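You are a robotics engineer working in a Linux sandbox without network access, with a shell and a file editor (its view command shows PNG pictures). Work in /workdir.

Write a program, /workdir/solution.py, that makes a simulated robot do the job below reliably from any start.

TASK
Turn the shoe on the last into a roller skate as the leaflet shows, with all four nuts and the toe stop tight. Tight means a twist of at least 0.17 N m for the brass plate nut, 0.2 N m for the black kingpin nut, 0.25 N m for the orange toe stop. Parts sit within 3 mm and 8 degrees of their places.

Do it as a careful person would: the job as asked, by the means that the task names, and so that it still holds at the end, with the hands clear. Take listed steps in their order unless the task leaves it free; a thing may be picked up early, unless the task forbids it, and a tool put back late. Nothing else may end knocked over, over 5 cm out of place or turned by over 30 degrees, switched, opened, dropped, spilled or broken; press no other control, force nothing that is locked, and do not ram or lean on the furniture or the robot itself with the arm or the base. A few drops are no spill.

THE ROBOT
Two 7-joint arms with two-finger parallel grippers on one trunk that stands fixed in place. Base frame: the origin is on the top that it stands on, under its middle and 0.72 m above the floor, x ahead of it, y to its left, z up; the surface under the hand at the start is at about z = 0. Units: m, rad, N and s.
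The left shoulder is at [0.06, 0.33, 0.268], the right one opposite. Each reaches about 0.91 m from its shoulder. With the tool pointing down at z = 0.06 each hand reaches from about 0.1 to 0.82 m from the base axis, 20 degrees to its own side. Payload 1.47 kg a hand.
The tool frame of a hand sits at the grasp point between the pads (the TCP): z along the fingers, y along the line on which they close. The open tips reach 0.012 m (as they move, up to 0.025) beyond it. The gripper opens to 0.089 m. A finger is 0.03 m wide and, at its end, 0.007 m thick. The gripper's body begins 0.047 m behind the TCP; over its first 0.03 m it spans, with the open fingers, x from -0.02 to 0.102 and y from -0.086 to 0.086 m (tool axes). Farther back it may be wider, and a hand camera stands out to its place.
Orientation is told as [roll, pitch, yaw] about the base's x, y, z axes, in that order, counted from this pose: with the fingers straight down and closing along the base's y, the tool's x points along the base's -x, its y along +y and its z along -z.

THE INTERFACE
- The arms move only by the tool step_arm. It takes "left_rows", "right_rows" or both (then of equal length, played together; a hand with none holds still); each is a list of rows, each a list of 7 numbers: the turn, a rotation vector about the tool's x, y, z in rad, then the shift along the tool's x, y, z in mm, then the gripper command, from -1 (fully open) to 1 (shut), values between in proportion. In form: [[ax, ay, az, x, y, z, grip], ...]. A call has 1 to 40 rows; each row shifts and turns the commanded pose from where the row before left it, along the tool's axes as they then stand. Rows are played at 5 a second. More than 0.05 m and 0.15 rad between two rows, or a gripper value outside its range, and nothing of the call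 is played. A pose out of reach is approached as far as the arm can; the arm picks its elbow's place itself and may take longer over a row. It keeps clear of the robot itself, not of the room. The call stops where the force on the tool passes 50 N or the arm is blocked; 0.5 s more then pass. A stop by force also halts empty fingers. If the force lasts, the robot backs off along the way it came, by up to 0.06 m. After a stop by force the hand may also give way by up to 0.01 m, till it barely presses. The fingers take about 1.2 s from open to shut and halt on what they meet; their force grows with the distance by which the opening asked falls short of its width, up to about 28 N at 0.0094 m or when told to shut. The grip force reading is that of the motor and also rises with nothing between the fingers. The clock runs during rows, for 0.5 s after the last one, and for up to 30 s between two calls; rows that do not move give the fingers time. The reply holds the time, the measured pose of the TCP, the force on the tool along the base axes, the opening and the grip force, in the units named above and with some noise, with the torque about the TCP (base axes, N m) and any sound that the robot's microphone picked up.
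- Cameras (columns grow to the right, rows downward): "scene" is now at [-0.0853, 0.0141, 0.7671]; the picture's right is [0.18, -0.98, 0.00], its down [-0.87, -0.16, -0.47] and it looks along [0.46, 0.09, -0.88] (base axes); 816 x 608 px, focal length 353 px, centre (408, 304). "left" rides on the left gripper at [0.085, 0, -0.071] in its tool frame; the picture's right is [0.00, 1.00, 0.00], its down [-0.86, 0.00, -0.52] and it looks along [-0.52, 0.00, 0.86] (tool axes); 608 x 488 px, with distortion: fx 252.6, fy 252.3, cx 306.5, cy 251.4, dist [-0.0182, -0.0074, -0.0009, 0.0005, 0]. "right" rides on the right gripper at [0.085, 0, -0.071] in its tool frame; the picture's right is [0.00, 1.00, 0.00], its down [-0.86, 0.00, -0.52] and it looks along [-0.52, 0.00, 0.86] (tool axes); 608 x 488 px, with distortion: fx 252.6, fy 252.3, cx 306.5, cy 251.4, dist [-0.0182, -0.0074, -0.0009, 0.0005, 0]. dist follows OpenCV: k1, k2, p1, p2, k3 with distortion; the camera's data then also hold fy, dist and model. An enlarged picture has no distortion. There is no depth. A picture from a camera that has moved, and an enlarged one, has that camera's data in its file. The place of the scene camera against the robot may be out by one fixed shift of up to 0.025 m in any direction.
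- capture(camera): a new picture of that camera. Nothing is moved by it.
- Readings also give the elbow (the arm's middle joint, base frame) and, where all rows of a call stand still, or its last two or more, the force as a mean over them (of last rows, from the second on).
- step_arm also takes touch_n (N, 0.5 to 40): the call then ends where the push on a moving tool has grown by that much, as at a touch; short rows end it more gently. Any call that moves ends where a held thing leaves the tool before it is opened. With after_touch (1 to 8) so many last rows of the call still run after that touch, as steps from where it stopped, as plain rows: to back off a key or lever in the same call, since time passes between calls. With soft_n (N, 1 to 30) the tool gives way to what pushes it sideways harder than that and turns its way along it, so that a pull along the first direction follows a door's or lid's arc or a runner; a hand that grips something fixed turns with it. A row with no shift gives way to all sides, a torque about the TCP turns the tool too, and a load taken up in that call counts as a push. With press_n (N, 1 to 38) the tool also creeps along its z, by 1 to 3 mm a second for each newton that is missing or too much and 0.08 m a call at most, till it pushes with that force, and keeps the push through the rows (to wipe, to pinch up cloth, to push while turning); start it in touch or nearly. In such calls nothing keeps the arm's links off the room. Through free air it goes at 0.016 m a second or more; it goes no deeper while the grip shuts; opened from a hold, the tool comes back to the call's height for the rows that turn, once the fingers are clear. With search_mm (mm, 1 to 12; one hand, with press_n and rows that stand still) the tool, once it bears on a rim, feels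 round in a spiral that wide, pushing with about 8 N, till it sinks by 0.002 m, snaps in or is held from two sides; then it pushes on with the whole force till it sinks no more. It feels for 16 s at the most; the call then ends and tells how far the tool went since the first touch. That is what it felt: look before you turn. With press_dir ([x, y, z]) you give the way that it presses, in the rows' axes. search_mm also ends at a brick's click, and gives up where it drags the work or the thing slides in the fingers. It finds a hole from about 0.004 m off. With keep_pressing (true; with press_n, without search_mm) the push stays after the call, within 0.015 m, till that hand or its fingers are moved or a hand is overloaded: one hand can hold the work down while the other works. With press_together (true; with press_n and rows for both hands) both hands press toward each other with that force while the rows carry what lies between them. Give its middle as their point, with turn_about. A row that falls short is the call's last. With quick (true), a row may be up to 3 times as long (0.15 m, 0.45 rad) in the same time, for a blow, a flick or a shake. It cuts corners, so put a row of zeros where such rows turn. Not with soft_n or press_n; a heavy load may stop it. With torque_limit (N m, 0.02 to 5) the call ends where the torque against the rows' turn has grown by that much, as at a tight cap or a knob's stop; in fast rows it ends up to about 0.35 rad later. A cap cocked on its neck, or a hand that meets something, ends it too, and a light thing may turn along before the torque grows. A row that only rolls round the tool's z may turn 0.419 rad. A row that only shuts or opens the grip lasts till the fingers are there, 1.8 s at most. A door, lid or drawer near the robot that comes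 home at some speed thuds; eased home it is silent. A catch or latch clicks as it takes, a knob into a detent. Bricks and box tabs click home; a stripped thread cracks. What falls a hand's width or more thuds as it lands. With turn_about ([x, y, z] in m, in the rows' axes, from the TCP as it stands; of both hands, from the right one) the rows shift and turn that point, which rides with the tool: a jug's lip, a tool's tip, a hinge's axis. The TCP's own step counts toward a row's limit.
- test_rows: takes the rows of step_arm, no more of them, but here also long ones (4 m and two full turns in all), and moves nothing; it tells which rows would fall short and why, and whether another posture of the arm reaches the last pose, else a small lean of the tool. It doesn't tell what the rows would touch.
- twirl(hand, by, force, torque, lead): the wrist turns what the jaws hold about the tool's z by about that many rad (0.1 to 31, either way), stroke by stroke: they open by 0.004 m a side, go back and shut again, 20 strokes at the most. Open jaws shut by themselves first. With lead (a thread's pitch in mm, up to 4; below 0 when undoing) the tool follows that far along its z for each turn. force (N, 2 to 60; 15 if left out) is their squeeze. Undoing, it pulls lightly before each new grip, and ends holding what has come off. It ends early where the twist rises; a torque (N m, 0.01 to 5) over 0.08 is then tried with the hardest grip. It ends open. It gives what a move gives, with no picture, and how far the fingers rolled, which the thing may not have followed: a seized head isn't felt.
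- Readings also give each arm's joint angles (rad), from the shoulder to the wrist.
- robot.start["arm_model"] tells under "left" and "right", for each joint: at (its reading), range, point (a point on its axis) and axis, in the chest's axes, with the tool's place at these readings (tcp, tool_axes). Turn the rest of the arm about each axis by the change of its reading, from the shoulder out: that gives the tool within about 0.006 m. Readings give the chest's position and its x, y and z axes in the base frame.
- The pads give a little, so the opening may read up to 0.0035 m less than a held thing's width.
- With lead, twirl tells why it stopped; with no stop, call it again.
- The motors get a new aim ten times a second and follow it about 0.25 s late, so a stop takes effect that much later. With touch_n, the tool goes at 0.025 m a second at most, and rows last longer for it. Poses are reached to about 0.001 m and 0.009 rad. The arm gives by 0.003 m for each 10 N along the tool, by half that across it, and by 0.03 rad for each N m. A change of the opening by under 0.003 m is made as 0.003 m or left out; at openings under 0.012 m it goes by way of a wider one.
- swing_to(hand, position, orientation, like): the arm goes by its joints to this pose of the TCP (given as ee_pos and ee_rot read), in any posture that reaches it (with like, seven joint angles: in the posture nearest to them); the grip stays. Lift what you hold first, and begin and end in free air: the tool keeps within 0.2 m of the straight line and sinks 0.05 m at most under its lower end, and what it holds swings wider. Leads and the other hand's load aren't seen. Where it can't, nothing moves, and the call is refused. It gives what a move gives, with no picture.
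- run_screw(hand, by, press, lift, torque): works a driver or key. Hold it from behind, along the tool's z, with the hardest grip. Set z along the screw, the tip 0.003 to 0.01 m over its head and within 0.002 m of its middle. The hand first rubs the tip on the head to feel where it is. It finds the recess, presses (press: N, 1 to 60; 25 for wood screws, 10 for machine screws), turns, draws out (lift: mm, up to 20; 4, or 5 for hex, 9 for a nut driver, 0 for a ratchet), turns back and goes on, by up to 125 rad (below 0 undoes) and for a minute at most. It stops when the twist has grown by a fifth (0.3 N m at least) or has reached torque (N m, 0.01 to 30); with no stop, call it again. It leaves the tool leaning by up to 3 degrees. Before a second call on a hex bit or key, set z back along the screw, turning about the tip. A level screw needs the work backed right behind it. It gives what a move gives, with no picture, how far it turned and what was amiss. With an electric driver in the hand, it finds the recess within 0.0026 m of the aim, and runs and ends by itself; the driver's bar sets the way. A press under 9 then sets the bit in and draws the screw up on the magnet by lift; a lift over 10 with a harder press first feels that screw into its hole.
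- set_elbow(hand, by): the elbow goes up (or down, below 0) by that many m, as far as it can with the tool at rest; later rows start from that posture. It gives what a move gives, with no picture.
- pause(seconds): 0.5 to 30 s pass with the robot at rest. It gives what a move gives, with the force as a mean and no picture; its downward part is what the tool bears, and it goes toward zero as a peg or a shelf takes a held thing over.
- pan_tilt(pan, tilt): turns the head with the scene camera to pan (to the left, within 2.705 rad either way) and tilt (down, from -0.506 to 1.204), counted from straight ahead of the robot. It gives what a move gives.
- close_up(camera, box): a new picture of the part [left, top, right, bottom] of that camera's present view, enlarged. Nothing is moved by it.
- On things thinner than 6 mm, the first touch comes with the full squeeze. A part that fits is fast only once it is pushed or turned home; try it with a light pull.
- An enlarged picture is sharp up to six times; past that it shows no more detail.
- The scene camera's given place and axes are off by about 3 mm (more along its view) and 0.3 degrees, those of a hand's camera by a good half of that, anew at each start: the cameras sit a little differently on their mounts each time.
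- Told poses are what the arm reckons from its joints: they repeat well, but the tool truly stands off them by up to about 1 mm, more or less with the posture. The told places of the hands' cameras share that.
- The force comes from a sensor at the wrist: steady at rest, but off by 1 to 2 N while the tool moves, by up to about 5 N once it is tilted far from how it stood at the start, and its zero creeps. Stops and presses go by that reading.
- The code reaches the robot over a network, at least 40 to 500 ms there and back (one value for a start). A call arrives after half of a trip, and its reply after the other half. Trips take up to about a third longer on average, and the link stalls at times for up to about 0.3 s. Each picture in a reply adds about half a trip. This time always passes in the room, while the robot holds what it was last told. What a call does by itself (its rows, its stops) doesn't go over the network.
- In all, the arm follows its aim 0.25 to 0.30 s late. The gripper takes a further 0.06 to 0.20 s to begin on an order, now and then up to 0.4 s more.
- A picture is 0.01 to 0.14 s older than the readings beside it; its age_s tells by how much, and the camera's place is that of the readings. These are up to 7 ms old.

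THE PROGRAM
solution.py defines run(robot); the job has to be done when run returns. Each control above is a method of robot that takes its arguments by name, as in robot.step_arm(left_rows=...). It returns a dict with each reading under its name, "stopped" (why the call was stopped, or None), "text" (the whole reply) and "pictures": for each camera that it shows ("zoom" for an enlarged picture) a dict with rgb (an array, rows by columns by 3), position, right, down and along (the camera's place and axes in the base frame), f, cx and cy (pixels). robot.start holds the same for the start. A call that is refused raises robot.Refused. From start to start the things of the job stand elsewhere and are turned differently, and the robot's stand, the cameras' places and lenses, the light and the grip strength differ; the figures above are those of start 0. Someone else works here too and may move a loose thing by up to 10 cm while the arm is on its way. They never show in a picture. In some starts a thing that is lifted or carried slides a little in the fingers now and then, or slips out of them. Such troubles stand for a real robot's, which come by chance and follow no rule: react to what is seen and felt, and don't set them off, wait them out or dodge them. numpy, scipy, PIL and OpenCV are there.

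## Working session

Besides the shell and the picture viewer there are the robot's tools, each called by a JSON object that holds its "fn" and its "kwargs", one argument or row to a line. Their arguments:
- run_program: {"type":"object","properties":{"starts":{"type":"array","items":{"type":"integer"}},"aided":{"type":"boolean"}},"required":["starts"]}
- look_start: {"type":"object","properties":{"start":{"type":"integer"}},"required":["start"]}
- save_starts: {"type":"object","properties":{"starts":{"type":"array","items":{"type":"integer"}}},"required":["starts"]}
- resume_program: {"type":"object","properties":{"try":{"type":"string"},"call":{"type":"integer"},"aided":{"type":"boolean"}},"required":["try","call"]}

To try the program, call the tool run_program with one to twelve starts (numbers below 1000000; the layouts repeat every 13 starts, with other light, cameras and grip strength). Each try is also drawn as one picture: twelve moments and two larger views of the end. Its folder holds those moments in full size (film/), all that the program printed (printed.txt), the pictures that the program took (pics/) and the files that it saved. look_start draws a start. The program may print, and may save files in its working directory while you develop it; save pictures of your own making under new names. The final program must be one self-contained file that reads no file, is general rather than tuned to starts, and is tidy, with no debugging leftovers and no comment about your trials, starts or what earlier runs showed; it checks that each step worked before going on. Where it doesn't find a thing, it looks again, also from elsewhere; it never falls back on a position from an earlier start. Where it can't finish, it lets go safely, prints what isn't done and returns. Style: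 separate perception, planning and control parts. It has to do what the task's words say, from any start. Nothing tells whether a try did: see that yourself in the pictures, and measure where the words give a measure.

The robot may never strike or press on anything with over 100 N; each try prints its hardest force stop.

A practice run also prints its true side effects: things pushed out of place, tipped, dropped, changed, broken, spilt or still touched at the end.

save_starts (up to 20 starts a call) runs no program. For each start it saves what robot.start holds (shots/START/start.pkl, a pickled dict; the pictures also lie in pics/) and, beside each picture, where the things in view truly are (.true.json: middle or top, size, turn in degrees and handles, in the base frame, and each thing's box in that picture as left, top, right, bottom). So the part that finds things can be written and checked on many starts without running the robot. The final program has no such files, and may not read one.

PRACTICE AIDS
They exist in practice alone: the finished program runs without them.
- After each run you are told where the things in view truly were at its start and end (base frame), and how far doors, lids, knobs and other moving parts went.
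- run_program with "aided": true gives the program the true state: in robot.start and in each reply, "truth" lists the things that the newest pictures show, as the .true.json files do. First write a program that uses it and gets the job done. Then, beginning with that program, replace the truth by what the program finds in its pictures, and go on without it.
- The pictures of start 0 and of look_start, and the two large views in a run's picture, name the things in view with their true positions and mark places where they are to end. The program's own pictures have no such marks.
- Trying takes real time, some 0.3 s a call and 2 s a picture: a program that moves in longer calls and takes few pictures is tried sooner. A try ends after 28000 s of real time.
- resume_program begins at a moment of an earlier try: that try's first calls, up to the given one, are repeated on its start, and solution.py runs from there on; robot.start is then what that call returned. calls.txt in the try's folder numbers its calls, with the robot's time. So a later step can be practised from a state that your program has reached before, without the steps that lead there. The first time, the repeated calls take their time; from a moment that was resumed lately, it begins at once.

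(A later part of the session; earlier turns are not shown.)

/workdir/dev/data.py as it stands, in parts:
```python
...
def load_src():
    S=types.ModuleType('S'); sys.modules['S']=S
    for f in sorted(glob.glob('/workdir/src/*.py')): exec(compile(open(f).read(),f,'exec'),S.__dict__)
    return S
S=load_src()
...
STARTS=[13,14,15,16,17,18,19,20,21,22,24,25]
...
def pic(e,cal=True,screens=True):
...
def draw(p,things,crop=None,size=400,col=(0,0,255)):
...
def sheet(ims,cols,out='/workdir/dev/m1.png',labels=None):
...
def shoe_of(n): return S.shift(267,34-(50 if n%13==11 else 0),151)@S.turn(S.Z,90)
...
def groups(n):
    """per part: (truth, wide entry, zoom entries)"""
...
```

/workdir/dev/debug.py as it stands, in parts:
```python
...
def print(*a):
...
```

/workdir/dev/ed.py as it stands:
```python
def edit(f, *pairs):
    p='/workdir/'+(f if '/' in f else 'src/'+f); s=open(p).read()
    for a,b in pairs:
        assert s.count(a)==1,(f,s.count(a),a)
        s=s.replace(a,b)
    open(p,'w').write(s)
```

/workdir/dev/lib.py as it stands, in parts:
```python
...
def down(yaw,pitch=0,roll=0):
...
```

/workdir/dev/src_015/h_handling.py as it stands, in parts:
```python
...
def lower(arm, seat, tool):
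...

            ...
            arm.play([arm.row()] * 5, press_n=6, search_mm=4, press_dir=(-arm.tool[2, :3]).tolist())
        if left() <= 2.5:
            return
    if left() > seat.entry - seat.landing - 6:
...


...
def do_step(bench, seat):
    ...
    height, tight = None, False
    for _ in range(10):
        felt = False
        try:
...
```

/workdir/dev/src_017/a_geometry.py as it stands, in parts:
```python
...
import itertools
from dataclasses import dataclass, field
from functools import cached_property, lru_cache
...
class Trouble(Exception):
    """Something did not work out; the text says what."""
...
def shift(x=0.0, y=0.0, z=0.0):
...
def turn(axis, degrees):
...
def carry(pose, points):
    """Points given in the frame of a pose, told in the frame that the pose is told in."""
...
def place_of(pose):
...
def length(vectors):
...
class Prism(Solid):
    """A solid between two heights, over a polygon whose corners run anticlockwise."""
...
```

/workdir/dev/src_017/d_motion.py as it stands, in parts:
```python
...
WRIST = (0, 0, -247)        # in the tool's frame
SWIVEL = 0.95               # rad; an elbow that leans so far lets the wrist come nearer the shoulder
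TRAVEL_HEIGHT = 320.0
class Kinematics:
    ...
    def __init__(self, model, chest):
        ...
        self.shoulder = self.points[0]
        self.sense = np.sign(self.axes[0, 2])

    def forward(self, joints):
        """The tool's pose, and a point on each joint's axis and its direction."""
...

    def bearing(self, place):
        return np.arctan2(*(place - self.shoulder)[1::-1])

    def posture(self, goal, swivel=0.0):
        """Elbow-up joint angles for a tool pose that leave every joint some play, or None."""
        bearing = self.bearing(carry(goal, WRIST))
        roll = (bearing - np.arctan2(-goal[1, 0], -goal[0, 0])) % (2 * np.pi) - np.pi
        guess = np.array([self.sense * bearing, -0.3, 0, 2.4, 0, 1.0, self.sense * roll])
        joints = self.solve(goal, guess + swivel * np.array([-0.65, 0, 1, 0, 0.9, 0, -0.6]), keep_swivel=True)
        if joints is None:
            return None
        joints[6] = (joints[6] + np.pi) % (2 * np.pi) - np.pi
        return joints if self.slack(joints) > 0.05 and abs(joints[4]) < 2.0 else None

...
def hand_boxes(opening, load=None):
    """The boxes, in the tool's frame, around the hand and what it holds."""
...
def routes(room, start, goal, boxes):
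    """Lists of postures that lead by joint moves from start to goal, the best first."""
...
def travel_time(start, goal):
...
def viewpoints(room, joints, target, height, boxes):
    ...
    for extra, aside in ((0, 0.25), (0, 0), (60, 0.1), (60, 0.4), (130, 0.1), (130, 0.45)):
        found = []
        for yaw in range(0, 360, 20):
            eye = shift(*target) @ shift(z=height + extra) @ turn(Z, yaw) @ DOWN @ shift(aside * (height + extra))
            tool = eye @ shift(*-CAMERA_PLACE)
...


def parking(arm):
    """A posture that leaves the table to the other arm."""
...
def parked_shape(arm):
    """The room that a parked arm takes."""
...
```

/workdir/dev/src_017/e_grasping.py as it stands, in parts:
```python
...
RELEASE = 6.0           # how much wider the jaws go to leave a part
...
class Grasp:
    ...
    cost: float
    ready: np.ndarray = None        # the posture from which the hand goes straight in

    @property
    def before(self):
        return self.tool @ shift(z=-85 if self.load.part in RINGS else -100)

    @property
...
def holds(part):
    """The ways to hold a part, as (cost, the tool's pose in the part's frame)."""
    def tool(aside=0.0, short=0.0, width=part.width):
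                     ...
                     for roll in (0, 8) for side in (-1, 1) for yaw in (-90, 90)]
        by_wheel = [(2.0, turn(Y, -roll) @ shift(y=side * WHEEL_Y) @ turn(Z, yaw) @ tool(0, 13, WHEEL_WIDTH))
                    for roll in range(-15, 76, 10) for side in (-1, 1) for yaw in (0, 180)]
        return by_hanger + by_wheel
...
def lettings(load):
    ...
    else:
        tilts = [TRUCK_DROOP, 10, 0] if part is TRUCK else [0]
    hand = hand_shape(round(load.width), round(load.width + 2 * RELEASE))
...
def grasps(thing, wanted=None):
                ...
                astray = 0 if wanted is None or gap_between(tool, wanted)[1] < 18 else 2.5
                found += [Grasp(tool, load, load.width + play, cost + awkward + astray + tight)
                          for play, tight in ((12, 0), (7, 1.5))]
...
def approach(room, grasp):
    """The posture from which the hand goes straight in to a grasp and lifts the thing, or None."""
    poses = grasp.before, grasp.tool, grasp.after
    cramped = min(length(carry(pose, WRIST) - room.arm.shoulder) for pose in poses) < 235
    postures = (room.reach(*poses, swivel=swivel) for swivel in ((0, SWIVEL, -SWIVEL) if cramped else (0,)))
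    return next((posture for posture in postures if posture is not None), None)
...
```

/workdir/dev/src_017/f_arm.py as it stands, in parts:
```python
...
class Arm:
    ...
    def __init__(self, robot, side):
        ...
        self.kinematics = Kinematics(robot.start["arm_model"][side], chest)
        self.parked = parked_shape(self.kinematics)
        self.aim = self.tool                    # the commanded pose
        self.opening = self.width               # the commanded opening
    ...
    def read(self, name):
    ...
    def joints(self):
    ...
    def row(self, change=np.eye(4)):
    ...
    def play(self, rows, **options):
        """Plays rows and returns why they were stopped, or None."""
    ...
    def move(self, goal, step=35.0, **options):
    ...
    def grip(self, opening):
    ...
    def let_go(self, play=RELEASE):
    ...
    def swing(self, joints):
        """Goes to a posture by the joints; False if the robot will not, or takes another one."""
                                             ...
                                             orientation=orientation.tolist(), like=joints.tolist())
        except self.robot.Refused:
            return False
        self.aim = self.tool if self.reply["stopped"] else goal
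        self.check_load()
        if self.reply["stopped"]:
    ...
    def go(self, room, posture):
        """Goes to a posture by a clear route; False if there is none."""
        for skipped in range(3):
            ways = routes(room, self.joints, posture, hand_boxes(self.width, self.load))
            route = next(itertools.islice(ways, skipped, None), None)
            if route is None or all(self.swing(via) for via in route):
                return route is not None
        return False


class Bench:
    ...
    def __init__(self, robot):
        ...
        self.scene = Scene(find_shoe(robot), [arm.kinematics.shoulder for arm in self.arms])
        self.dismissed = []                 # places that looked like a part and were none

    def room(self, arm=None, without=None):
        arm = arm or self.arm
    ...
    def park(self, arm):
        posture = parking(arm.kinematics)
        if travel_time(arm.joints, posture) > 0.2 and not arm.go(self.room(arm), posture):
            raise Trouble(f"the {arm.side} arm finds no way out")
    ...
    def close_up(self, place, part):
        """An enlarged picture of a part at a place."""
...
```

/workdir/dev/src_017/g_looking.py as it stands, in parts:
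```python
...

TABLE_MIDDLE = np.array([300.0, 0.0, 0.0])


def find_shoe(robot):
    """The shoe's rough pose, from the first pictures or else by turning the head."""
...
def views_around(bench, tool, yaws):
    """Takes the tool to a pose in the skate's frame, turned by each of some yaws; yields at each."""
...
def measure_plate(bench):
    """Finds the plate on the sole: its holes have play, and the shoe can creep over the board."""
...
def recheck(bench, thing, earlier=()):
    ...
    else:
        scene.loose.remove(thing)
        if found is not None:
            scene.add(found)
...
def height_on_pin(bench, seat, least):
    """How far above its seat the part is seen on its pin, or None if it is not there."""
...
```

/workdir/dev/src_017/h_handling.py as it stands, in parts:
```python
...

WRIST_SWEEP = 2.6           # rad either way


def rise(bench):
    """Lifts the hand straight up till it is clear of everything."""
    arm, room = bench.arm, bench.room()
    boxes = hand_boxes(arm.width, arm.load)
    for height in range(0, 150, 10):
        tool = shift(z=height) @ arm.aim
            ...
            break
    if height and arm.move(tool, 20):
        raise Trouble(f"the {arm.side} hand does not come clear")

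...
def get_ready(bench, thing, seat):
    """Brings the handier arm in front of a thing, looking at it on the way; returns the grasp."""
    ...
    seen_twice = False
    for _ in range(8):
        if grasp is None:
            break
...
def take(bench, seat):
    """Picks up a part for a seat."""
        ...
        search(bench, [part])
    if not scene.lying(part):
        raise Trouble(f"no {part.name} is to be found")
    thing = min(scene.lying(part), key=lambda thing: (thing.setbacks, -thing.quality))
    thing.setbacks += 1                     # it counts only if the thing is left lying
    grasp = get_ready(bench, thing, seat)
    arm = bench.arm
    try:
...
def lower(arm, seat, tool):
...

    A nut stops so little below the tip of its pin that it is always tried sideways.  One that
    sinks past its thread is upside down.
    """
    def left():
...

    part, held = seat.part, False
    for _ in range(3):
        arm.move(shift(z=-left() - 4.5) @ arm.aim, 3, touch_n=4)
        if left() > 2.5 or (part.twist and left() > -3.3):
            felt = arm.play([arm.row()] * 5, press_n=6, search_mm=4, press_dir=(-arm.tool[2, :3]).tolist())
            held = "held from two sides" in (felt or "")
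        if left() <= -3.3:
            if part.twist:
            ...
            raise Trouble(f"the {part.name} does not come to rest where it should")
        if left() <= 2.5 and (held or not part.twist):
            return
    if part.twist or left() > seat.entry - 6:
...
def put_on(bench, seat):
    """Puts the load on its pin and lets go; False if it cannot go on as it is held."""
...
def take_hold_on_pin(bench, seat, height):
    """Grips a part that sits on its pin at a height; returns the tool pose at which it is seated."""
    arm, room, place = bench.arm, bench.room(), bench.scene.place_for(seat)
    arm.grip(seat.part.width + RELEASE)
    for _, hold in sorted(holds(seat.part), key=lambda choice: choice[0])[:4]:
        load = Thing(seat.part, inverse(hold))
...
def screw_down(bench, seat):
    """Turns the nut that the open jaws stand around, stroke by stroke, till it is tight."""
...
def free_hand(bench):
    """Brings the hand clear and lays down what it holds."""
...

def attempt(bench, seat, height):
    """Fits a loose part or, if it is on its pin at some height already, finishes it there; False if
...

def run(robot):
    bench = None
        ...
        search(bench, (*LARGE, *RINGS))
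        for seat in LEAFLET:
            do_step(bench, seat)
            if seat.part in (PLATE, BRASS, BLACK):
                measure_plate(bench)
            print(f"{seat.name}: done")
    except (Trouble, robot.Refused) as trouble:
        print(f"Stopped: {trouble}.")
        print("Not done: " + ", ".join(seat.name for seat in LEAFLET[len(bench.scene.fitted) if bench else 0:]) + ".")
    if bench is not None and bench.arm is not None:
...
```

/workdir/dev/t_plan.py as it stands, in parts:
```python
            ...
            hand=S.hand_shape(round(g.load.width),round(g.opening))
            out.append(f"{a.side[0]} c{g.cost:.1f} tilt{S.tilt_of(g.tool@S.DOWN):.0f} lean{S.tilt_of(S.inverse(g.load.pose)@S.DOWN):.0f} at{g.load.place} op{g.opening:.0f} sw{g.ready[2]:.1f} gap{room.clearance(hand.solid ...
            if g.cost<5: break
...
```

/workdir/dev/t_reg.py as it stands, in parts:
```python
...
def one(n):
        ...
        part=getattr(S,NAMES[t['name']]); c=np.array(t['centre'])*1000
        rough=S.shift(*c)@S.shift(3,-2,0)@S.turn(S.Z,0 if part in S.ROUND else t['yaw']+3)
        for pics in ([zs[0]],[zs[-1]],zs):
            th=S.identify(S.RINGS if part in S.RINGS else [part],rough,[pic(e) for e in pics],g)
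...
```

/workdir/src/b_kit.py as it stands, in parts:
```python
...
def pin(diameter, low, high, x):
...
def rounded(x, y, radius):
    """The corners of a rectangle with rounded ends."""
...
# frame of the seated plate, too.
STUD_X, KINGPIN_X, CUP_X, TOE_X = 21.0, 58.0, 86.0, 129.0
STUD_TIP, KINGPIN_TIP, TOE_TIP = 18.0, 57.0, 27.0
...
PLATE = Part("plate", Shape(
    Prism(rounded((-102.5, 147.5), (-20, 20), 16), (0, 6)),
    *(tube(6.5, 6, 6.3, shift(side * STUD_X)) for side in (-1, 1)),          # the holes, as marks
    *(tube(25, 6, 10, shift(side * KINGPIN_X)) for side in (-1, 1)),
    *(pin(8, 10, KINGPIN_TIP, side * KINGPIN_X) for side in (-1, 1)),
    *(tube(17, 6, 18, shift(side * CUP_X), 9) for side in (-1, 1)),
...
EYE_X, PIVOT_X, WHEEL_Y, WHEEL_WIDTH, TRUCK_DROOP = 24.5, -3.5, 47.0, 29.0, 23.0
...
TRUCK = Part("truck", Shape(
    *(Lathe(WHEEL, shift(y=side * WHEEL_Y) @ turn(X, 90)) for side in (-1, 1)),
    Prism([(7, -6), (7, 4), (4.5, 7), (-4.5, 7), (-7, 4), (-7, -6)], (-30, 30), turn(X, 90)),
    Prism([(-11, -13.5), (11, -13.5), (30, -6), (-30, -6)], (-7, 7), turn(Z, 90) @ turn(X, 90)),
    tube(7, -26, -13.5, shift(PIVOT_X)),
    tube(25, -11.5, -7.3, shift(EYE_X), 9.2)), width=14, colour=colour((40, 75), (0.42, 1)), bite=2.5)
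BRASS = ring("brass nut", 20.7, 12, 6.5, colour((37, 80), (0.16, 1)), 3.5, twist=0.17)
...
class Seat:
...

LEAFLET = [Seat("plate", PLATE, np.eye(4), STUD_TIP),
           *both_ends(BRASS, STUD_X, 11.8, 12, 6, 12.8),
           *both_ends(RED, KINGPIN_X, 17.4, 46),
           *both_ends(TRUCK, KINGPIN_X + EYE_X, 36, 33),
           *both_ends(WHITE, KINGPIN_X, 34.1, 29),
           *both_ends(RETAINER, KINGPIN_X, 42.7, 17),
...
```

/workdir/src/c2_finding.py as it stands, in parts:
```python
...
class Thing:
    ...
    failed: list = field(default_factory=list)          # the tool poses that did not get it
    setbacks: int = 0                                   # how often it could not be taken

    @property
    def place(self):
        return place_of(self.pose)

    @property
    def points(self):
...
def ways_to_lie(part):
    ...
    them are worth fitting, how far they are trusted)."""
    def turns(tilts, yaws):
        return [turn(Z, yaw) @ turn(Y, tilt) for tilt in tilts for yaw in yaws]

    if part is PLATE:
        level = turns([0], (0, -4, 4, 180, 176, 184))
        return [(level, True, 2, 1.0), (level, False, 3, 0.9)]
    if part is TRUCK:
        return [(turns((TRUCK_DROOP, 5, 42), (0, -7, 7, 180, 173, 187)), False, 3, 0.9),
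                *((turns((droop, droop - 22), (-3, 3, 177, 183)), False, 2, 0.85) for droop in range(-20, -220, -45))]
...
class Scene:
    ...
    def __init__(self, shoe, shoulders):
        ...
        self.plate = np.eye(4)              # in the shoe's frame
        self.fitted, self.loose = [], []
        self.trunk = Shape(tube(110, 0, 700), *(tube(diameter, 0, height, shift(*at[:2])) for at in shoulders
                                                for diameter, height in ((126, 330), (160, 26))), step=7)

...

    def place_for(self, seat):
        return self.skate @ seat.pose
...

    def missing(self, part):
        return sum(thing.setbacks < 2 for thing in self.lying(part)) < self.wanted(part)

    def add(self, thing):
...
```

```bash
cd /workdir/dev; python3 - <<'EOF'
from ed import edit
edit('c2_finding.py',('''        level = turns([0], (0, -4, 4, 180, 176, 184))
''','''        level = [shift(PLATE_MIDDLE) @ way @ shift(-PLATE_MIDDLE) for way in turns([0], (0, -4, 4, 180, 176, 184))]
'''))
edit('b_kit.py',('STUD_X, KINGPIN_X, CUP_X, TOE_X = 21.0, 58.0, 86.0, 129.0','STUD_X, KINGPIN_X, CUP_X, TOE_X, PLATE_MIDDLE = 21.0, 58.0, 86.0, 129.0, 22.5'),
 ('Prism(rounded((-102.5, 147.5), (-20, 20), 16), (0, 6))','Prism(rounded((-125, 125), (-20, 20), 16), (0, 6), shift(PLATE_MIDDLE))'))
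edit('dev/data.py',("glob.glob('/workdir/src/*.py')","glob.glob(os.environ.get('SRC','/workdir/src')+'/*.py')"))
edit('dev/t_reg.py',("t['yaw']+3)\n","t['yaw']+3)@S.shift(-22.5*(part is S.PLATE))\n"))
EOF
OMP_NUM_THREADS=1 python3 t_reg.py | cut -c1-300; SRC=/workdir/dev/src_017 OMP_NUM_THREADS=1 python3 t_reg.py | cut -c1-300
```

```text
plate 36 q [0.59, 0.71, 0.8] xy [0.8 2.  2.1] tilt [0. 0. 0.] []
white cushion 72 q [0.41, 0.72, 1.01] xy [0.9 1.7 2.5] tilt [0. 0. 1.] []
brass nut 72 q [0.77, 0.82, 0.96] xy [1.1 1.7 5.1] tilt [0. 1. 3.] [(0.9, 5.1, 2.2, 15.0, 90.0)]
black nut 72 q [0.58, 0.63, 0.75] xy [0.9 1.7 3.4] tilt [ 0.  0. 23.] [(0.6, 1.1, 16.2, 22.0, 0.0), (0.7, 2.5, 16.2, 24.0, 0.0), (0.6, 3.4, 22.6, 25.0, 0.0)]
retainer 72 q [0.45, 0.62, 0.85] xy [1.  1.4 1.8] tilt [0. 0. 0.] []
red cushion 72 q [0.0, 0.67, 0.92] xy [ 0.9  1.5 99. ] tilt [ 0.  1. 99.] [(0.0, 99.0, 99.0, 13.0, 41.0), (0.0, 99.0, 99.0, 13.0, 41.0)]
truck 72 q [0.41, 0.59, 0.69] xy [0.7 1.3 2.9] tilt [1. 2. 2.] []
toe stop 36 q [0.74, 0.76, 0.82] xy [0.5 1.4 1.7] tilt [0. 0. 0.] []
green spacer 36 q [0.54, 0.7, 0.88] xy [0.6 1.  1.2] tilt [0. 0. 0.] []
plate 36 q [0.58, 0.71, 0.8] xy [0.8 2.  2.1] tilt [0. 0. 0.] []
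white cushion 72 q [0.41, 0.72, 1.01] xy [0.9 1.7 2.5] tilt [0. 0. 1.] []
brass nut 72 q [0.75, 0.82, 0.96] xy [1.1 1.7 5.1] tilt [0. 1. 3.] [(0.9, 5.1, 2.2, 15.0, 90.0)]
black nut 72 q [0.6, 0.64, 0.76] xy [0.9 1.8 3.4] tilt [ 0.  8. 23.] [(0.7, 1.9, 18.5, 20.0, 0.0), (0.6, 1.1, 16.2, 22.0, 0.0), (0.7, 2.5, 16.2, 24.0, 0.0), (0.6, 3.4, 22.6, 25.0, 0.0)]
retainer 72 q [0.45, 0.62, 0.85] xy [1.  1.4 1.8] tilt [0. 0. 0.] []
red cushion 72 q [0.0, 0.68, 0.91] xy [ 0.9  1.5 99. ] tilt [ 0.  1. 99.] [(0.0, 99.0, 99.0, 13.0, 41.0), (0.0, 99.0, 99.0, 13.0, 41.0)]
truck 72 q [0.57, 0.63, 0.7] xy [0.7 1.3 1.8] tilt [1. 2. 2.] []
toe stop 36 q [0.7, 0.74, 0.82] xy [0.5 1.4 1.7] tilt [0. 0. 0.] []
green spacer 36 q [0.58, 0.7, 0.86] xy [0.6 1.  1.2] tilt [0. 0. 0.] []
```

```bash
cd /workdir/dev; cat > t_v4.py <<'EOF'
from runs import *
def droop(T): return np.degrees(np.arctan2(-T[2,0],T[2,2]))
ims=[];lab=[]
for n in STARTS:
    g=S.Ground(shoe_of(n))
    for t,w,zs in groups(n):
        if t['name']!='skate truck': continue
        c=np.array(t['centre'])*1000
        rough=S.shift(*c)@S.shift(3,-2,0)@S.turn(S.Z,t['yaw']+3)
        for pics in ([zs[0]],[zs[-1]]):
            P=[pic(e) for e in pics]
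            th=S.locate(S.TRUCK,rough,P,g,15)
            if th.quality<0.6 or abs(droop(th.pose)-t['tilt'])>5:
                print(n,t['tilt'],droop(th.pose),th.quality); ims.append(draw(P[-1],[(S.TRUCK.shape,th.pose)],1.2)); lab.append(f"{n} {t['tilt']} {droop(th.pose):.0f} {th.quality:.2f}")
sheet(ims[:8],4,labels=lab)
EOF
python3 t_v4.py
```

```text
14 6 -4.010251777055882 0.7087458692128917
14 6 -4.17687292443921 0.6521096763315072
17 38 37.60660236775844 0.4117817361572149
```

View /workdir/dev/m1.png

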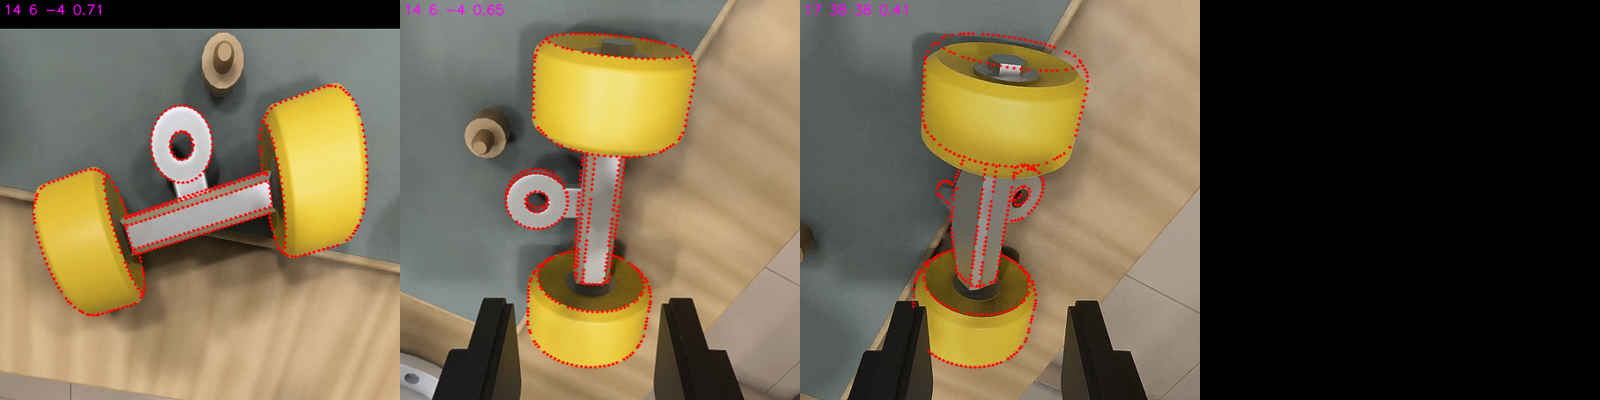

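```bash
cd /workdir/dev; cat > /tmp/e2.py <<'EOF'
import sys; sys.path.insert(0,'/workdir/dev')
from ed import edit
edit('c2_finding.py',
('''    def turns(tilts, yaws):
        return [turn(Z, yaw) @ turn(Y, tilt) for tilt in tilts for yaw in yaws]
''','''    def turns(tilts, yaws, slants=(0,)):
        return [turn(Z, yaw) @ turn(X, slant) @ turn(Y, tilt) for tilt in tilts for yaw in yaws for slant in slants]
'''),
('''(0, -7, 7, 180, 173, 187)), False, 3, 0.9),''','''(0, -7, 7, 180, 173, 187), (0, -7, 7)), False, 4, 0.9),'''),
('''    setbacks: int = 0                                   # how often it could not be taken
''',''),
('''        self.fitted, self.loose = [], []
''','''        self.fitted, self.loose = [], []
        self.misses = []                    # the things that could not be taken, once for each try
'''),
('''    def missing(self, part):
        return sum(thing.setbacks < 2 for thing in self.lying(part)) < self.wanted(part)
''','''    def setbacks(self, thing):
        return sum(miss.part is thing.part and length(miss.place - thing.place) < 15 for miss in self.misses)

    def missing(self, part):
        return sum(self.setbacks(thing) < 2 for thing in self.lying(part)) < self.wanted(part)
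'''))
edit('d_motion.py',
('''SWIVEL = 0.95 ''','''CRAMPED = 216.0             # the robot swings to no posture with the wrist nearer to the shoulder
SWIVEL = 0.95 '''),
('''        self.sense = np.sign(self.axes[0, 2])
''','''        self.sense = np.sign(self.axes[0, 2])
        self.refused = []                       # postures that the robot would not go to
'''),
('''        bearing = self.bearing(carry(goal, WRIST))
''','''        if length(carry(goal, WRIST) - self.shoulder) < CRAMPED:
            return None
        bearing = self.bearing(carry(goal, WRIST))
'''),
('''        if joints is None:
            return None
        joints[6] = (joints''','''        if joints is None or any(np.abs(joints - other)[:6].max() < 0.08 for other in self.refused):
            return None
        joints[6] = (joints'''))
edit('e_grasping.py',
('''tool(0, 13, WHEEL_WIDTH))
                    for roll in range(-15, 76, 10)''','''tool(0, 14, WHEEL_WIDTH))
                    for roll in range(-275, 76, 10)'''),
('''[TRUCK_DROOP, 10, 0] if part is TRUCK''','''[TRUCK_DROOP, 33, *range(10, -231, -10)] if part is TRUCK'''))
edit('f_arm.py',
('''        """Goes to a posture by a clear route; False if there is none."""
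        for skipped in range(3):
            ways = routes(room, self.joints, posture, hand_boxes(self.width, self.load))
            route = next(itertools.islice(ways, skipped, None), None)
            if route is None or all(self.swing(via) for via in route):
                return route is not None
        return False
''','''        """Goes to a posture by a clear route; False if there is none that the robot will take."""
        for refusals in range(3):
            ways = routes(room, self.joints, posture, hand_boxes(self.width, self.load))
            route = next(itertools.islice(ways, refusals, None), None)
            if route is None:
                break
            if all(self.swing(via) for via in route):
                return True
        if refusals > 1:
            self.kinematics.refused.append(posture)
        return False
'''))
edit('h_handling.py',
('''    """Lifts the hand straight up till it is clear of everything."""
''','''    """Lifts the hand straight up till it is clear of everything; a load that is caught stays behind."""
'''),
('range(0, 150, 10)','range(0, 270, 10)'),
('''    if height and arm.move(tool, 20):
''','''    if height and arm.load is not None:
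        if arm.move(shift(z=10) @ arm.aim, 2, touch_n=11) or arm.move(tool, 10, touch_n=11):
            arm.let_go()
    if height and arm.move(tool, 20):
'''),
('    for _ in range(8):\n        if grasp is None','    for _ in range(10):\n        if grasp is None'),
('''    thing = min(scene.lying(part), key=lambda thing: (thing.setbacks, -thing.quality))
    thing.setbacks += 1                     # it counts only if the thing is left lying
    grasp = get_ready(bench, thing, seat)
''','''    if scene.missing(part):                 # nothing better turned up
        scene.misses.clear()
    thing = min(scene.lying(part), key=lambda thing: (scene.setbacks(thing), -thing.quality))
    scene.misses.append(thing)
    grasp = get_ready(bench, thing, seat)
'''),
('''    scene.loose.remove(thing)
    if arm.move(shift(z=15)''','''    scene.misses.pop()
    scene.loose.remove(thing)
    if arm.move(shift(z=15)'''),
('''    A nut stops so little below the tip of its pin that it is always tried sideways.  One that
    sinks past its thread is upside down.
''','''    A nut that sinks past its thread is upside down.
'''),
('''    part, held = seat.part, False
    for _ in range(3):
        arm.move(shift(z=-left() - 4.5) @ arm.aim, 3, touch_n=4)
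        if left() > 2.5 or (part.twist and left() > -3.3):
            felt = arm.play([arm.row()] * 5, press_n=6, search_mm=4, press_dir=(-arm.tool[2, :3]).tolist())
            held = "held from two sides" in (felt or "")
''','''    part, slack = seat.part, min(2.5, 0.45 * (seat.entry - seat.landing))
    for _ in range(3):
        arm.move(shift(z=-left() - 4.5) @ arm.aim, 3, touch_n=4)
        for feeling in ({}, {"search_mm": 4}):
            if left() > slack:
                arm.play([arm.row()] * 5, press_n=6, press_dir=(-arm.tool[2, :3]).tolist(), **feeling)
'''),
('''        if left() <= 2.5 and (held or not part.twist):
''','''        if left() <= 2.5:
'''))
s=open('/workdir/src/h_handling.py').read()
i=s.index('def attempt(bench'); j=s.index('def run(robot)')
s=s[:i]+'''def fit_part(bench, seat, height):
    """Fits a loose part or, if it is on its pin at some height already, finishes it there; False if
    the part has to be laid down and taken anew."""
    if height is None:
        take(bench, seat)
    else:
        take_hold_on_pin(bench, seat, height)
        if seat.part.twist and height < seat.landing + 2:
            bench.arm.let_go()
        else:
            rise(bench)
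    if bench.arm.load is not None and not put_on(bench, seat):
        return False
    if seat.part.twist:
        screw_down(bench, seat)
    return True


def do_step(bench, seat, troubles):
    """Does one step of the leaflet and makes sure of it.

    After troubles the shoe may have shifted, and the part may be on its pin.
    """
    free_hand(bench)
    height = None
    if troubles and bench.scene.fitted:
        measure_plate(bench)
    if troubles:
        if not seat.part.twist and is_seated(bench, seat, 0.55):
            return
        height = height_on_pin(bench, seat, min(0.25 + 0.07 * troubles, 0.46))
    for _ in range(6):
        finished = fit_part(bench, seat, height)
        free_hand(bench)
        if finished and is_seated(bench, seat, 0.28):
            return
        if finished:
            raise Trouble(f"the {seat.part.name} is not seen in its place")
        height = None
    raise Trouble(f"the {seat.part.name} does not come to lie the right way up")


def assemble(bench):
    """Goes through the leaflet, and tries each step again where it runs into trouble."""
    scene, troubles = bench.scene, Counter()
    while scene.open_seats:
        seat = scene.open_seats[0]
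        try:
            do_step(bench, seat, troubles[seat])
        except Trouble as trouble:
            print(f"{seat.name}: {trouble}")
            troubles[seat] += 1
            if troubles[seat] == PATIENCE:
                raise Trouble(f"the {seat.name} could not be fitted") from trouble
            continue
        print(f"{seat.name}: done")
        scene.fitted.append(seat)
        if seat.part in (PLATE, BRASS, BLACK):
            measure_plate(bench)
        if seat is TOE_TRUCK and troubles[seat]:            # in falling it may have upset the other one
            scene.fitted.remove(HEEL_TRUCK)
            troubles[HEEL_TRUCK] += 1


'''+s[j:]
open('/workdir/src/h_handling.py','w').write(s)
edit('h_handling.py',
('''        for seat in LEAFLET:
            do_step(bench, seat)
            if seat.part in (PLATE, BRASS, BLACK):
                measure_plate(bench)
            print(f"{seat.name}: done")
''','''        assemble(bench)
'''),
('''seat.name for seat in LEAFLET[len(bench.scene.fitted) if bench else 0:])''','''seat.name for seat in (bench.scene.open_seats if bench else LEAFLET))'''),
('''WRIST_SWEEP = 2.6           # rad either way
''','''WRIST_SWEEP = 2.6           # rad either way
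PATIENCE = 10               # troubles in one step
'''))
edit('a_geometry.py',('from dataclasses import','from collections import Counter\nfrom dataclasses import'))
edit('c2_finding.py',('''    def place_for(self, seat):''','''    @property
    def open_seats(self):
        return [seat for seat in LEAFLET if seat not in self.fitted]

    def place_for(self, seat):'''))
edit('b_kit.py',('''LEAFLET = [Seat("plate"''','''HEEL_TRUCK, TOE_TRUCK = both_ends(TRUCK, KINGPIN_X + EYE_X, 36, 33)
LEAFLET = [Seat("plate"'''),('''           *both_ends(TRUCK, KINGPIN_X + EYE_X, 36, 33),
''','''           HEEL_TRUCK, TOE_TRUCK,
'''))
EOF
python3 /tmp/e2.py; cat ../src/g_looking.py | tail -18
```

```text
    picture = arm.picture([], carry(arm.tool, arm.load.place), arm.load.part.size + 14)
    arm.load = find_in_hand(arm.load, arm.tool, picture)


def height_on_pin(bench, seat, least):
    """How far above its seat the part is seen on its pin, or None if it is not there."""
    scene, arm = bench.scene, bench.arm
    place = scene.place_for(seat)
    over = shift(seat.pose[0, 3], 0, 125)
    at_hand = [None] if length((place_of(arm.tool) - place_of(place))[:2]) < 30 else []
    best = None
    for _ in itertools.chain(at_hand, views_around(bench, over, (0, 180))):
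        picture = bench.close_up(place_of(place) + seat.entry / 3 * Z, seat.part)
        found = find_on_pin(seat, place, picture)
        best = found if best is None or found.quality > best.quality else best
        if best.quality > least + 0.1 and best.place[2] - place[2, 3] < 2.5:
            break
    return best.place[2] - place[2, 3] if best is not None and best.quality > least else None
```

```bash
cd /workdir/dev; cat > /tmp/e3.py <<'EOF'
import sys; sys.path.insert(0,'/workdir/dev')
from ed import edit
edit('d_motion.py',
('''        if joints is None or any(np.abs(joints - other)[:6].max() < 0.08 for other in self.refused):''',
 '''        if joints is None or sum(np.abs(joints - other)[:6].max() < 0.08 for other in self.refused) > 1:'''),
('# postures that the robot would not go to','# postures that the robot would not go to, once for each try'))
edit('f_arm.py',
('''            if route is None:
                break
            if all(self.swing(via) for via in route):
                return True
        if refusals > 1:
            self.kinematics.refused.append(posture)
''','''            if route is None or all(self.swing(via) for via in route):
                return route is not None
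'''),
('''        except self.robot.Refused:
            return False
''','''        except self.robot.Refused:
            self.kinematics.refused.append(joints)
            return False
'''),
('''        self.parked = parked_shape(self.kinematics)
''','''        self.parking, self.parked = parking(self.kinematics), parked_shape(self.kinematics)
'''),
('''        posture = parking(arm.kinematics)
        if travel_time(arm.joints, posture) > 0.2 and not arm.go(self.room(arm), posture):''',
'''        if travel_time(arm.joints, arm.parking) > 0.2 and not arm.go(self.room(arm), arm.parking):'''),
('''        self.dismissed = []                 # places that looked like a part and were none
''','''        self.dismissed = []                 # places that looked like a part and were none
        self.vain_searches = 0
'''))
s=open('/workdir/src/g_looking.py').read()
s=s[:s.index('def height_on_pin')]+'''def look_at_pin(bench, seat):
    """How far above its seat the part seems to be on its pin, and how well it is seen there."""
    place, height, quality = bench.scene.place_for(seat), 0.0, 0.0
    at_hand = [None] if length((place_of(bench.arm.tool) - place_of(place))[:2]) < 30 else []
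    for _ in itertools.chain(at_hand, views_around(bench, shift(seat.pose[0, 3], 0, 125), (0, 180))):
        found = find_on_pin(seat, place, bench.close_up(place_of(place) + seat.entry / 3 * Z, seat.part))
        if found.quality > quality:
            height, quality = found.place[2] - place[2, 3], found.quality
        if height < SEATED and quality > PLAINLY:
            break
    return height, quality
'''
open('/workdir/src/g_looking.py','w').write(s)
edit('g_looking.py',('''TABLE_MIDDLE = np.array([300.0, 0.0, 0.0])
''','''TABLE_MIDDLE = np.array([300.0, 0.0, 0.0])
SEATED = 2.5                # a part that is less high above its seat counts as on it
PLAINLY = 0.55              # the quality of a sighting that leaves no doubt
'''))
edit('h_handling.py',
('''    if height and arm.load is not None:
        if arm.move(shift(z=10) @ arm.aim, 2, touch_n=11) or arm.move(tool, 10, touch_n=11):
            arm.let_go()
    if height and arm.move(tool, 20):
        raise Trouble(f"the {arm.side} hand does not come clear")
''','''    if not height:
        return
    caught = arm.load is not None and (arm.move(shift(z=10) @ arm.aim, 2, touch_n=11) or arm.move(tool, 10, touch_n=11))
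    if caught:
        arm.let_go()
    if arm.move(tool, 20) or caught:
        raise Trouble(f"the {arm.side} hand met something on its way up")
'''),
('''    if not scene.lying(part):
        raise''','''    if not scene.lying(part):
        bench.vain_searches += 1
        raise'''),
('arm.grip(seat.part.width + RELEASE)\n','arm.grip(seat.part.width + RELEASE * (1 if seat.part in ROUND else 2))\n'),
('''    After troubles the shoe may have shifted, and the part may be on its pin.
    """
    free_hand(bench)
    height = None
    if troubles and bench.scene.fitted:
        measure_plate(bench)
    if troubles:
        if not seat.part.twist and is_seated(bench, seat, 0.55):
            return
        height = height_on_pin(bench, seat, min(0.25 + 0.07 * troubles, 0.46))
    for _ in range(6):
        finished = fit_part(bench, seat, height)
        free_hand(bench)
        if finished and is_seated(bench, seat, 0.28):
            return
        if finished:
            raise Trouble(f"the {seat.part.name} is not seen in its place")
        height = None
    raise Trouble(f"the {seat.part.name} does not come to lie the right way up")
''','''    Screwing and troubles may have shifted the plate, and after troubles the part may be on its pin.
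    """
    fitted, part, height = bench.scene.fitted, seat.part, None
    free_hand(bench)
    if fitted and (troubles or fitted[-1].part is PLATE or fitted[-1].part.twist):
        measure_plate(bench)
    if troubles:
        seen_at, quality = look_at_pin(bench, seat)
        if seen_at < SEATED and quality > PLAINLY and not part.twist:
            return
        height = seen_at if quality > min(0.25 + 0.07 * troubles, 0.46) else None
    for _ in range(6):
        finished, height = fit_part(bench, seat, height), None
        free_hand(bench)
        if finished:
            seen_at, quality = look_at_pin(bench, seat)
            if seen_at < SEATED and quality > 0.29:
                return
            raise Trouble(f"the {part.name} is not seen in its place")
    raise Trouble(f"the {part.name} does not come to lie the right way up")
'''),
('''            if troubles[seat] == PATIENCE:
''','''            if troubles[seat] >= PATIENCE or bench.vain_searches > 2:
'''),
('''        if seat.part in (PLATE, BRASS, BLACK):
            measure_plate(bench)
''',''))
EOF
python3 /tmp/e3.py; ./build.sh; OMP_NUM_THREADS=1 python3 t_reg.py | cut -c1-200 | grep truck; python3 t_plan.py | cut -c1-220
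```

```text
2040 solution.py
truck 72 q [0.56, 0.63, 0.69] xy [0.7 1.3 1.8] tilt [1. 2. 2.] []
LAYOUT 0 15
  brass nut at t [176.1 221.   17.8] 6 l c6.9 tilt20 lean15 at[10.   0.  21.2] op33 sw-0.9 gap6.8 direct sg6.3 | right none 17.9s
  white cushion  [360.3 132.9  17. ] 0 l c4.4 tilt15 lean15 at[ 3.   0.  23.7] op34 sw0.0 gap5.8 direct sg2.8 6.7s
  black nut at t [280.2 228.8  17.3] 0 l c4.9 tilt15 lean15 at[ 3.   0.  23.3] op37 sw0.0 gap3.7 direct sg9.1 6.4s
LAYOUT 1 15
  red cushion at [477.2 359.4  11.4] 32 l c1.4 tilt32 lean0 at[ 3.   0.  21.6] op36 sw0.0 gap30.0 direct sg4.4 0.3s
  truck at the t [ 205.8 -199.7   37.9] 24 r c7.7 tilt1 lean25 at[ 0.  47.  35.9] op41 sw0.0 gap18.1 put | l c7.8 tilt1 lean25 at[ 0.  47.  35.9] op41 sw0.0 gap18.1 put 0.6s
  white cushion  [474.7  14.   11.8] 44 l c2.5 tilt36 lean8 at[ 3.   0.  21.7] op34 sw0.0 gap30.0 direct sg1.6 0.7s
  white cushion  [181.9 292.4  17. ] 0 l c4.9 tilt20 lean20 at[10.   0.  21.7] op34 sw0.0 gap12.1 direct sg1.4 5.8s
  black nut at t [474.6 238.   12.8] 41 l c1.8 tilt41 lean0 at[ 3.   0.  21.3] op37 sw0.0 gap30.0 direct sg6.4 0.3s
  black nut at t [180.9 238.4  17.3] 0 l c4.3 tilt8 lean8 at[ 3.   0.  23.3] op37 sw0.9 gap10.0 direct sg9.1 4.4s
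LAYOUT 2 15
  brass nut at t [363.1 484.2  10.4] 89 l c14.1 tilt59 lean30 at[-10.    0.   21.2] op33 sw0.0 gap30.0 put | right none 4.1s
LAYOUT 3 15
  truck at the t [ 317.9 -263.2   38. ] 24 r c7.4 tilt1 lean25 at[  0.  -47.   35.9] op41 sw0.0 gap30.0 put | l c7.7 tilt1 lean25 at[ -0.  -47.   35.9] op41 sw0.0 gap17.8 put 0.6s
  black nut at t [175.9 310.9  17.3] 0 l c5.4 tilt15 lean15 at[ 3.   0.  23.3] op37 sw0.9 gap19.4 direct sg9.1 | r c13.8 tilt30 lean30 at[10.   0.  23.3] op37 sw0.0 gap9.7 put 12.2s
LAYOUT 4 15
  brass nut at t [184.  321.5  17. ] 0 l c5.9 tilt15 lean15 at[ 3.   0.  23.2] op33 sw0.9 gap19.9 direct sg6.0 | r c13.1 tilt30 lean30 at[10.   0.  23.2] op33 sw0.0 gap16.4 put 12.7s
LAYOUT 5 15
  brass nut at t [477.1  75.1  11. ] 37 l c2.3 tilt29 lean8 at[ 3.   0.  21.2] op33 sw0.0 gap30.0 direct sg5.8 0.6s
  red cushion at [484.4 393.7  11.9] 89 l c16.1 tilt44 lean45 at[-4.   0.  21.6] op36 sw0.0 gap30.0 put | right none 3.9s
  red cushion at [235.5 478.8  12.2] 39 l c1.6 tilt39 lean0 at[ 3.   0.  21.6] op36 sw0.0 gap25.6 direct sg4.4 0.3s
  white cushion  [175.3 102.4  17. ] 0 l c4.3 tilt15 lean15 at[-4.   0.  23.7] op34 sw0.0 gap9.9 direct sg2.8 5.5s
LAYOUT 6 15
  black nut at t [196.3 360.7  17.3] 0 l c4.7 tilt20 lean20 at[10.   0.  21.3] op37 sw0.0 gap25.7 direct sg7.2 5.0s
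LAYOUT 7 15
  brass nut at t [172.6 194.1  17. ] 0 l c16.9 tilt45 lean45 at[-10.    0.   23.2] op33 sw0.0 gap28.2 put | right none 20.6s
  truck at the h [ 399.1 -374.5   35.6] 50 r c4.2 tilt50 lean0 at[-14.    0.   22.2] op26 sw0.0 gap30.0 direct sg1.8 0.2s
LAYOUT 8 15
  brass nut at t [175.3 154.5  17. ] 0 l c7.1 tilt8 lean8 at[-10.    0.   23.2] op33 sw0.9 gap3.4 direct sg6.8 | right none 17.2s
  truck at the t [ 325.4 -148.2   38. ] 24 r c7.6 tilt1 lean25 at[ -0.  -47.   35.9] op41 sw0.0 gap30.0 put | l c7.7 tilt1 lean25 at[ 0.  47.  35.9] op41 sw0.0 gap30.0 put 0.5s
  black nut at t [476.8 208.8  12.3] 90 l c16.0 tilt45 lean45 at[-4.   0.  21.3] op37 sw0.0 gap30.0 put | r c21.3 tilt0 lean90 at[-10.    0.   21.3] op37 sw0.0 gap30.0 put 2.5s
  black nut at t [176.6 261.   17.3] 0 l c4.9 tilt20 lean20 at[10.   0.  21.3] op37 sw0.0 gap18.5 direct sg8.6 4.8s
  toe stop [ 240.7 -436.6   16. ] 180 r c31.5 tilt60 lean120 at[-3.1  0.  16.4] op54 sw0.0 gap30.0 put | l c34.2 tilt45 lean135 at[-4.3  0.  14.8] op54 sw0.0 gap24.6 put 3.9s
LAYOUT 9 15
  brass nut at t [477.  140.9  11. ] 37 l c2.7 tilt37 lean0 at[ 3.   0.  23.2] op33 sw0.0 gap23.2 direct sg6.4 0.8s
  truck at the h [ 320.5 -332.3   38.1] 24 r c7.4 tilt1 lean25 at[  0.  -47.   35.9] op41 sw0.0 gap30.0 put | l c7.8 tilt1 lean25 at[ -0.  -47.   35.9] op41 sw0.0 gap29.8 put 0.5s
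  white cushion  [182.1 230.3  17. ] 0 l c4.8 tilt8 lean8 at[-4.   0.  21.7] op34 sw0.9 gap6.9 direct sg1.6 4.7s
LAYOUT 11 15
  brass nut at t [205.6 247.1  17. ] 0 l c4.0 tilt15 lean15 at[ 3.   0.  23.2] op33 sw0.0 gap19.2 direct sg6.0 4.8s
  red cushion at [196.5 308.4  17. ] 0 l c4.8 tilt20 lean20 at[10.   0.  21.6] op36 sw0.0 gap23.4 direct sg3.2 5.1s
  truck at the t [ 217.1 -193.    38. ] 24 r c8.3 tilt11 lean35 at[-0.  47.  35.9] op41 sw0.0 gap14.4 put | l c8.5 tilt11 lean35 at[-0.  47.  35.9] op41 sw0.0 gap14.4 put 0.6s
  white cushion  [274.7 438.2  10.8] 90 l c14.2 tilt60 lean30 at[-10.    0.   21.7] op34 sw0.0 gap29.2 put | r c36.6 tilt47 lean135 at[-10.    0.   23.7] op29 sw0.0 gap14.9 put 4.3s
LAYOUT 12 15
  white cushion  [196.9 322.6  17. ] 0 l c4.8 tilt20 lean20 at[10.   0.  21.7] op34 sw0.0 gap24.4 direct sg1.4 5.1s
  black nut at t [198.  236.2  17.3] 0 l c5.2 tilt8 lean8 at[-10.    0.   21.3] op37 sw0.9 gap5.7 direct sg8.6 | right none 16.0s
```

```bash
cd /workdir/dev; SRC=/workdir/dev/src_017 python3 t_plan.py 13 20 21 25 | cut -c1-220; grep -h "best_grasp.*brass\|REFUSED\|test\|##" ../runs/017_start46/log.txt | cut -c1-200 | head -20; cat t_ref.py
```

```text
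LAYOUT 0 15
  brass nut at t [176.1 221.   17.8] 6 l c4.7 tilt11 lean8 at[ 3.   0.  21.2] op33 sw-0.9 gap7.0 direct sg6.6 6.6s
  white cushion  [360.3 132.9  17. ] 0 l c4.4 tilt15 lean15 at[ 3.   0.  23.7] op34 sw0.0 gap5.8 direct sg2.8 5.8s
  black nut at t [280.2 228.8  17.3] 0 l c4.9 tilt15 lean15 at[ 3.   0.  23.3] op37 sw0.0 gap3.7 direct sg9.1 5.4s
LAYOUT 7 15
  brass nut at t [172.6 194.1  17. ] 0 l c7.9 tilt20 lean20 at[10.   0.  23.2] op33 sw-0.9 gap7.8 direct sg7.4 | right none 16.9s
  truck at the h [ 399.1 -374.5   35.6] 50 r c4.2 tilt50 lean0 at[-14.    0.   22.2] op26 sw0.0 gap30.0 direct sg1.8 0.2s
LAYOUT 8 15
  brass nut at t [175.3 154.5  17. ] 0 l c5.9 tilt8 lean8 at[-10.    0.   21.2] op33 sw0.9 gap6.0 direct sg4.8 | right none 17.2s
  truck at the t [ 325.4 -148.2   38. ] 24 r c7.6 tilt1 lean25 at[ -0.  -47.   34.9] op41 sw0.0 gap30.0 put | l c7.7 tilt1 lean25 at[ 0.  47.  34.9] op41 sw0.0 gap30.0 put 0.4s
  black nut at t [476.8 208.8  12.3] 90 l c16.0 tilt45 lean45 at[-4.   0.  21.3] op37 sw0.0 gap30.0 put | r c21.3 tilt0 lean90 at[-10.    0.   21.3] op37 sw0.0 gap30.0 put 2.5s
  black nut at t [176.6 261.   17.3] 0 l c4.9 tilt20 lean20 at[10.   0.  21.3] op37 sw0.0 gap18.5 direct sg8.6 6.8s
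  toe stop [ 240.7 -436.6   16. ] 180 r c31.5 tilt60 lean120 at[-3.1  0.  16.4] op54 sw0.0 gap30.0 put | l c34.2 tilt45 lean135 at[-4.3  0.  14.8] op54 sw0.0 gap24.6 put 4.2s
LAYOUT 12 15
  white cushion  [196.9 322.6  17. ] 0 l c4.8 tilt20 lean20 at[10.   0.  21.7] op34 sw0.0 gap24.4 direct sg1.4 8.2s
  black nut at t [198.  236.2  17.3] 0 l c5.2 tilt8 lean8 at[-10.    0.   21.3] op37 sw0.9 gap5.7 direct sg8.6 | right none 17.4s
[87 109] ## plate: done
[91 115] best_grasp L brass nut c 0.1 at [456.9 182.3  38.2] tilt 0 lean 0 held [ 3.   0.  21.2] op 33 cpu 0.5
[94 119] best_grasp L brass nut c 0.0 at [457.1 182.1  38.2] tilt 0 lean 0 held [ 3.   0.  21.2] op 33 cpu 0.5
[150 231] ## brass nut at the heel: done
[153 237] best_grasp L brass nut c 7.4 at [173.1 194.6  42.2] tilt 20 lean 20 held [10.   0.  23.2] op 33 cpu 8.1
[153 237] best_grasp R brass nut None cpu 14.0
[156 264] best_grasp L brass nut c 7.0 at [173.  194.6  42.2] tilt 20 lean 20 held [10.   0.  23.2] op 33 cpu 7.0
[163 281] ## brass nut at the toe: the brass nut left the fingers
[180 305] best_grasp L brass nut c 7.1 at [171.9 194.   42.2] tilt 20 lean 20 held [10.   0.  23.2] op 33 cpu 8.6
[180 305] best_grasp R brass nut None cpu 13.9
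[183 333] best_grasp L brass nut c 6.8 at [171.9 193.9  42.2] tilt 20 lean 20 held [10.   0.  23.2] op 33 cpu 6.6
[201 365] best_grasp L brass nut c 0.0 at [417.9 215.   38.2] tilt 0 lean 0 held [ 3.   0.  21.2] op 33 cpu 0.5
[203 368] best_grasp L brass nut c 0.0 at [417.9 215.   38.2] tilt 0 lean 0 held [ 3.   0.  21.2] op 33 cpu 0.5
[260 482] ## brass nut at the toe: done
[277 509] ## red cushion at the heel: the red cushion left the fingers
[310 558] ## red cushion at the heel: done
[333 588] ## red cushion at the toe: done
[357 624] ## truck at the heel: done
[383 661] ## truck at the toe: done
[406 697] ## white cushion at the heel: done
from runs import *
from runs import _A
np.set_printoptions(precision=2,suppress=True,linewidth=190)
k=_A['left'].kinematics
print(k.low,k.high)
def show(tag,p,rot):
    T=S.shift(*p); T[:3,:3]=S.Rotation.from_euler('xyz',rot,degrees=True).as_matrix(); T=T@S.DOWN
    out=[]
    for sw in (0,.95,-.95):
        q=k.posture(T,sw); out.append(None if q is None else q)
    w=S.carry(T,S.WRIST)-k.shoulder
    print(tag,p,'r',round(S.length((np.array(p)-k.shoulder)[:2])),'wrist',round(S.length(w)),*out)
show('ref50',(195.7,207.4,123),(0,0,40))
show('ref43',(223,250,123),(0,0,130))
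show('ref44',(225.5,246,123),(0,0,-108))
show('ok50 ',(211.5,209.6,122.2),(0,15,15))
show('ok50 ',(208.7,229.3,122.1),(0,15,-75))
show('ok50 ',(227.3,231.4,116.4),(0,0,40))
show('ok50 ',(212.2,204.7,116.3),(0,0,-80))
for z in (38,80,123,180):
  show('z',(195.7,207.4,z),(0,0,40))
show('ok39',(176.4,214.6,123.3),(0,8,-90))
show('ok40',(199.9,251.4,122.9),(0,-15,-150))
show('ok43',(218,250.1,124.2),(0,-8,180))
show('ok44',(243.1,259.2,122.3),(0,-15,-120))
show('ok48',(213,247.9,119.4),(0,-20,-150))
show('ok51',(203.5,236.6,123.6),(0,-8,180))
```

```bash
cd /workdir/dev; python3 - <<'EOF'
from ed import edit
edit('e_grasping.py',
('''    ready: np.ndarray = None        # the posture from which the hand goes straight in

    @property
    def before(self):
        return self.tool @ shift(z=-85 if self.load.part in RINGS else -100)
''','''    run_up: float                   # how far the hand goes straight in
    ready: np.ndarray = None        # the posture from which it does

    @property
    def before(self):
        return self.tool @ shift(z=-self.run_up)
'''),
('''    found = []
    for cost, hold in holds(thing.part):
''','''    found, run_up = [], 85 if thing.part in RINGS else 100
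    for cost, hold in holds(thing.part):
'''),
('cost + awkward + astray + tight)','cost + awkward + astray + tight, run_up)'),
('''    poses = grasp.before, grasp.tool, grasp.after
    cramped = min(length(carry(pose, WRIST) - room.arm.shoulder) for pose in poses) < 235
''','''    while room.arm.stretch(grasp.before) < CRAMPED + 2 and grasp.run_up < 140:
        grasp.run_up += 5
    poses = grasp.before, grasp.tool, grasp.after
    cramped = min(map(room.arm.stretch, poses)) < CRAMPED + 19
'''))
edit('d_motion.py',
('''        if length(carry(goal, WRIST) - self.shoulder) < CRAMPED:
''','''        if self.stretch(goal) < CRAMPED:
'''),
('''    def bearing(self, place):''','''    def stretch(self, tool):
        """How far the wrist is from the shoulder."""
        return length(carry(tool, WRIST) - self.shoulder)

    def bearing(self, place):'''))
edit('dev/t_plan.py',("op{g.opening:.0f} ","op{g.opening:.0f} ru{g.run_up} "))
EOF
python3 t_plan.py 13 14 16 17 20 21 22 25 | grep -v "truck\|sw0.0" | cut -c1-220
```

```text
LAYOUT 0 15
  brass nut at t [176.1 221.   17.8] 6 l c5.1 tilt4 lean8 at[ 3.   0.  21.2] op33 ru100 sw0.9 gap5.3 direct sg5.8 | right none 15.5s
LAYOUT 1 15
LAYOUT 3 15
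LAYOUT 4 15
LAYOUT 7 15
LAYOUT 8 15
  brass nut at t [175.3 154.5  17. ] 0 l c5.7 tilt15 lean15 at[ 3.   0.  23.2] op33 ru125 sw0.9 gap6.8 direct sg7.1 | right none 17.6s
LAYOUT 9 15
  white cushion  [182.1 230.3  17. ] 0 l c4.8 tilt8 lean8 at[-4.   0.  21.7] op34 ru85 sw0.9 gap6.9 direct sg1.6 7.4s
LAYOUT 12 15
  black nut at t [198.  236.2  17.3] 0 l c5.2 tilt8 lean8 at[-10.    0.   21.3] op37 ru85 sw0.9 gap5.7 direct sg8.6 | right none 18.9s
```

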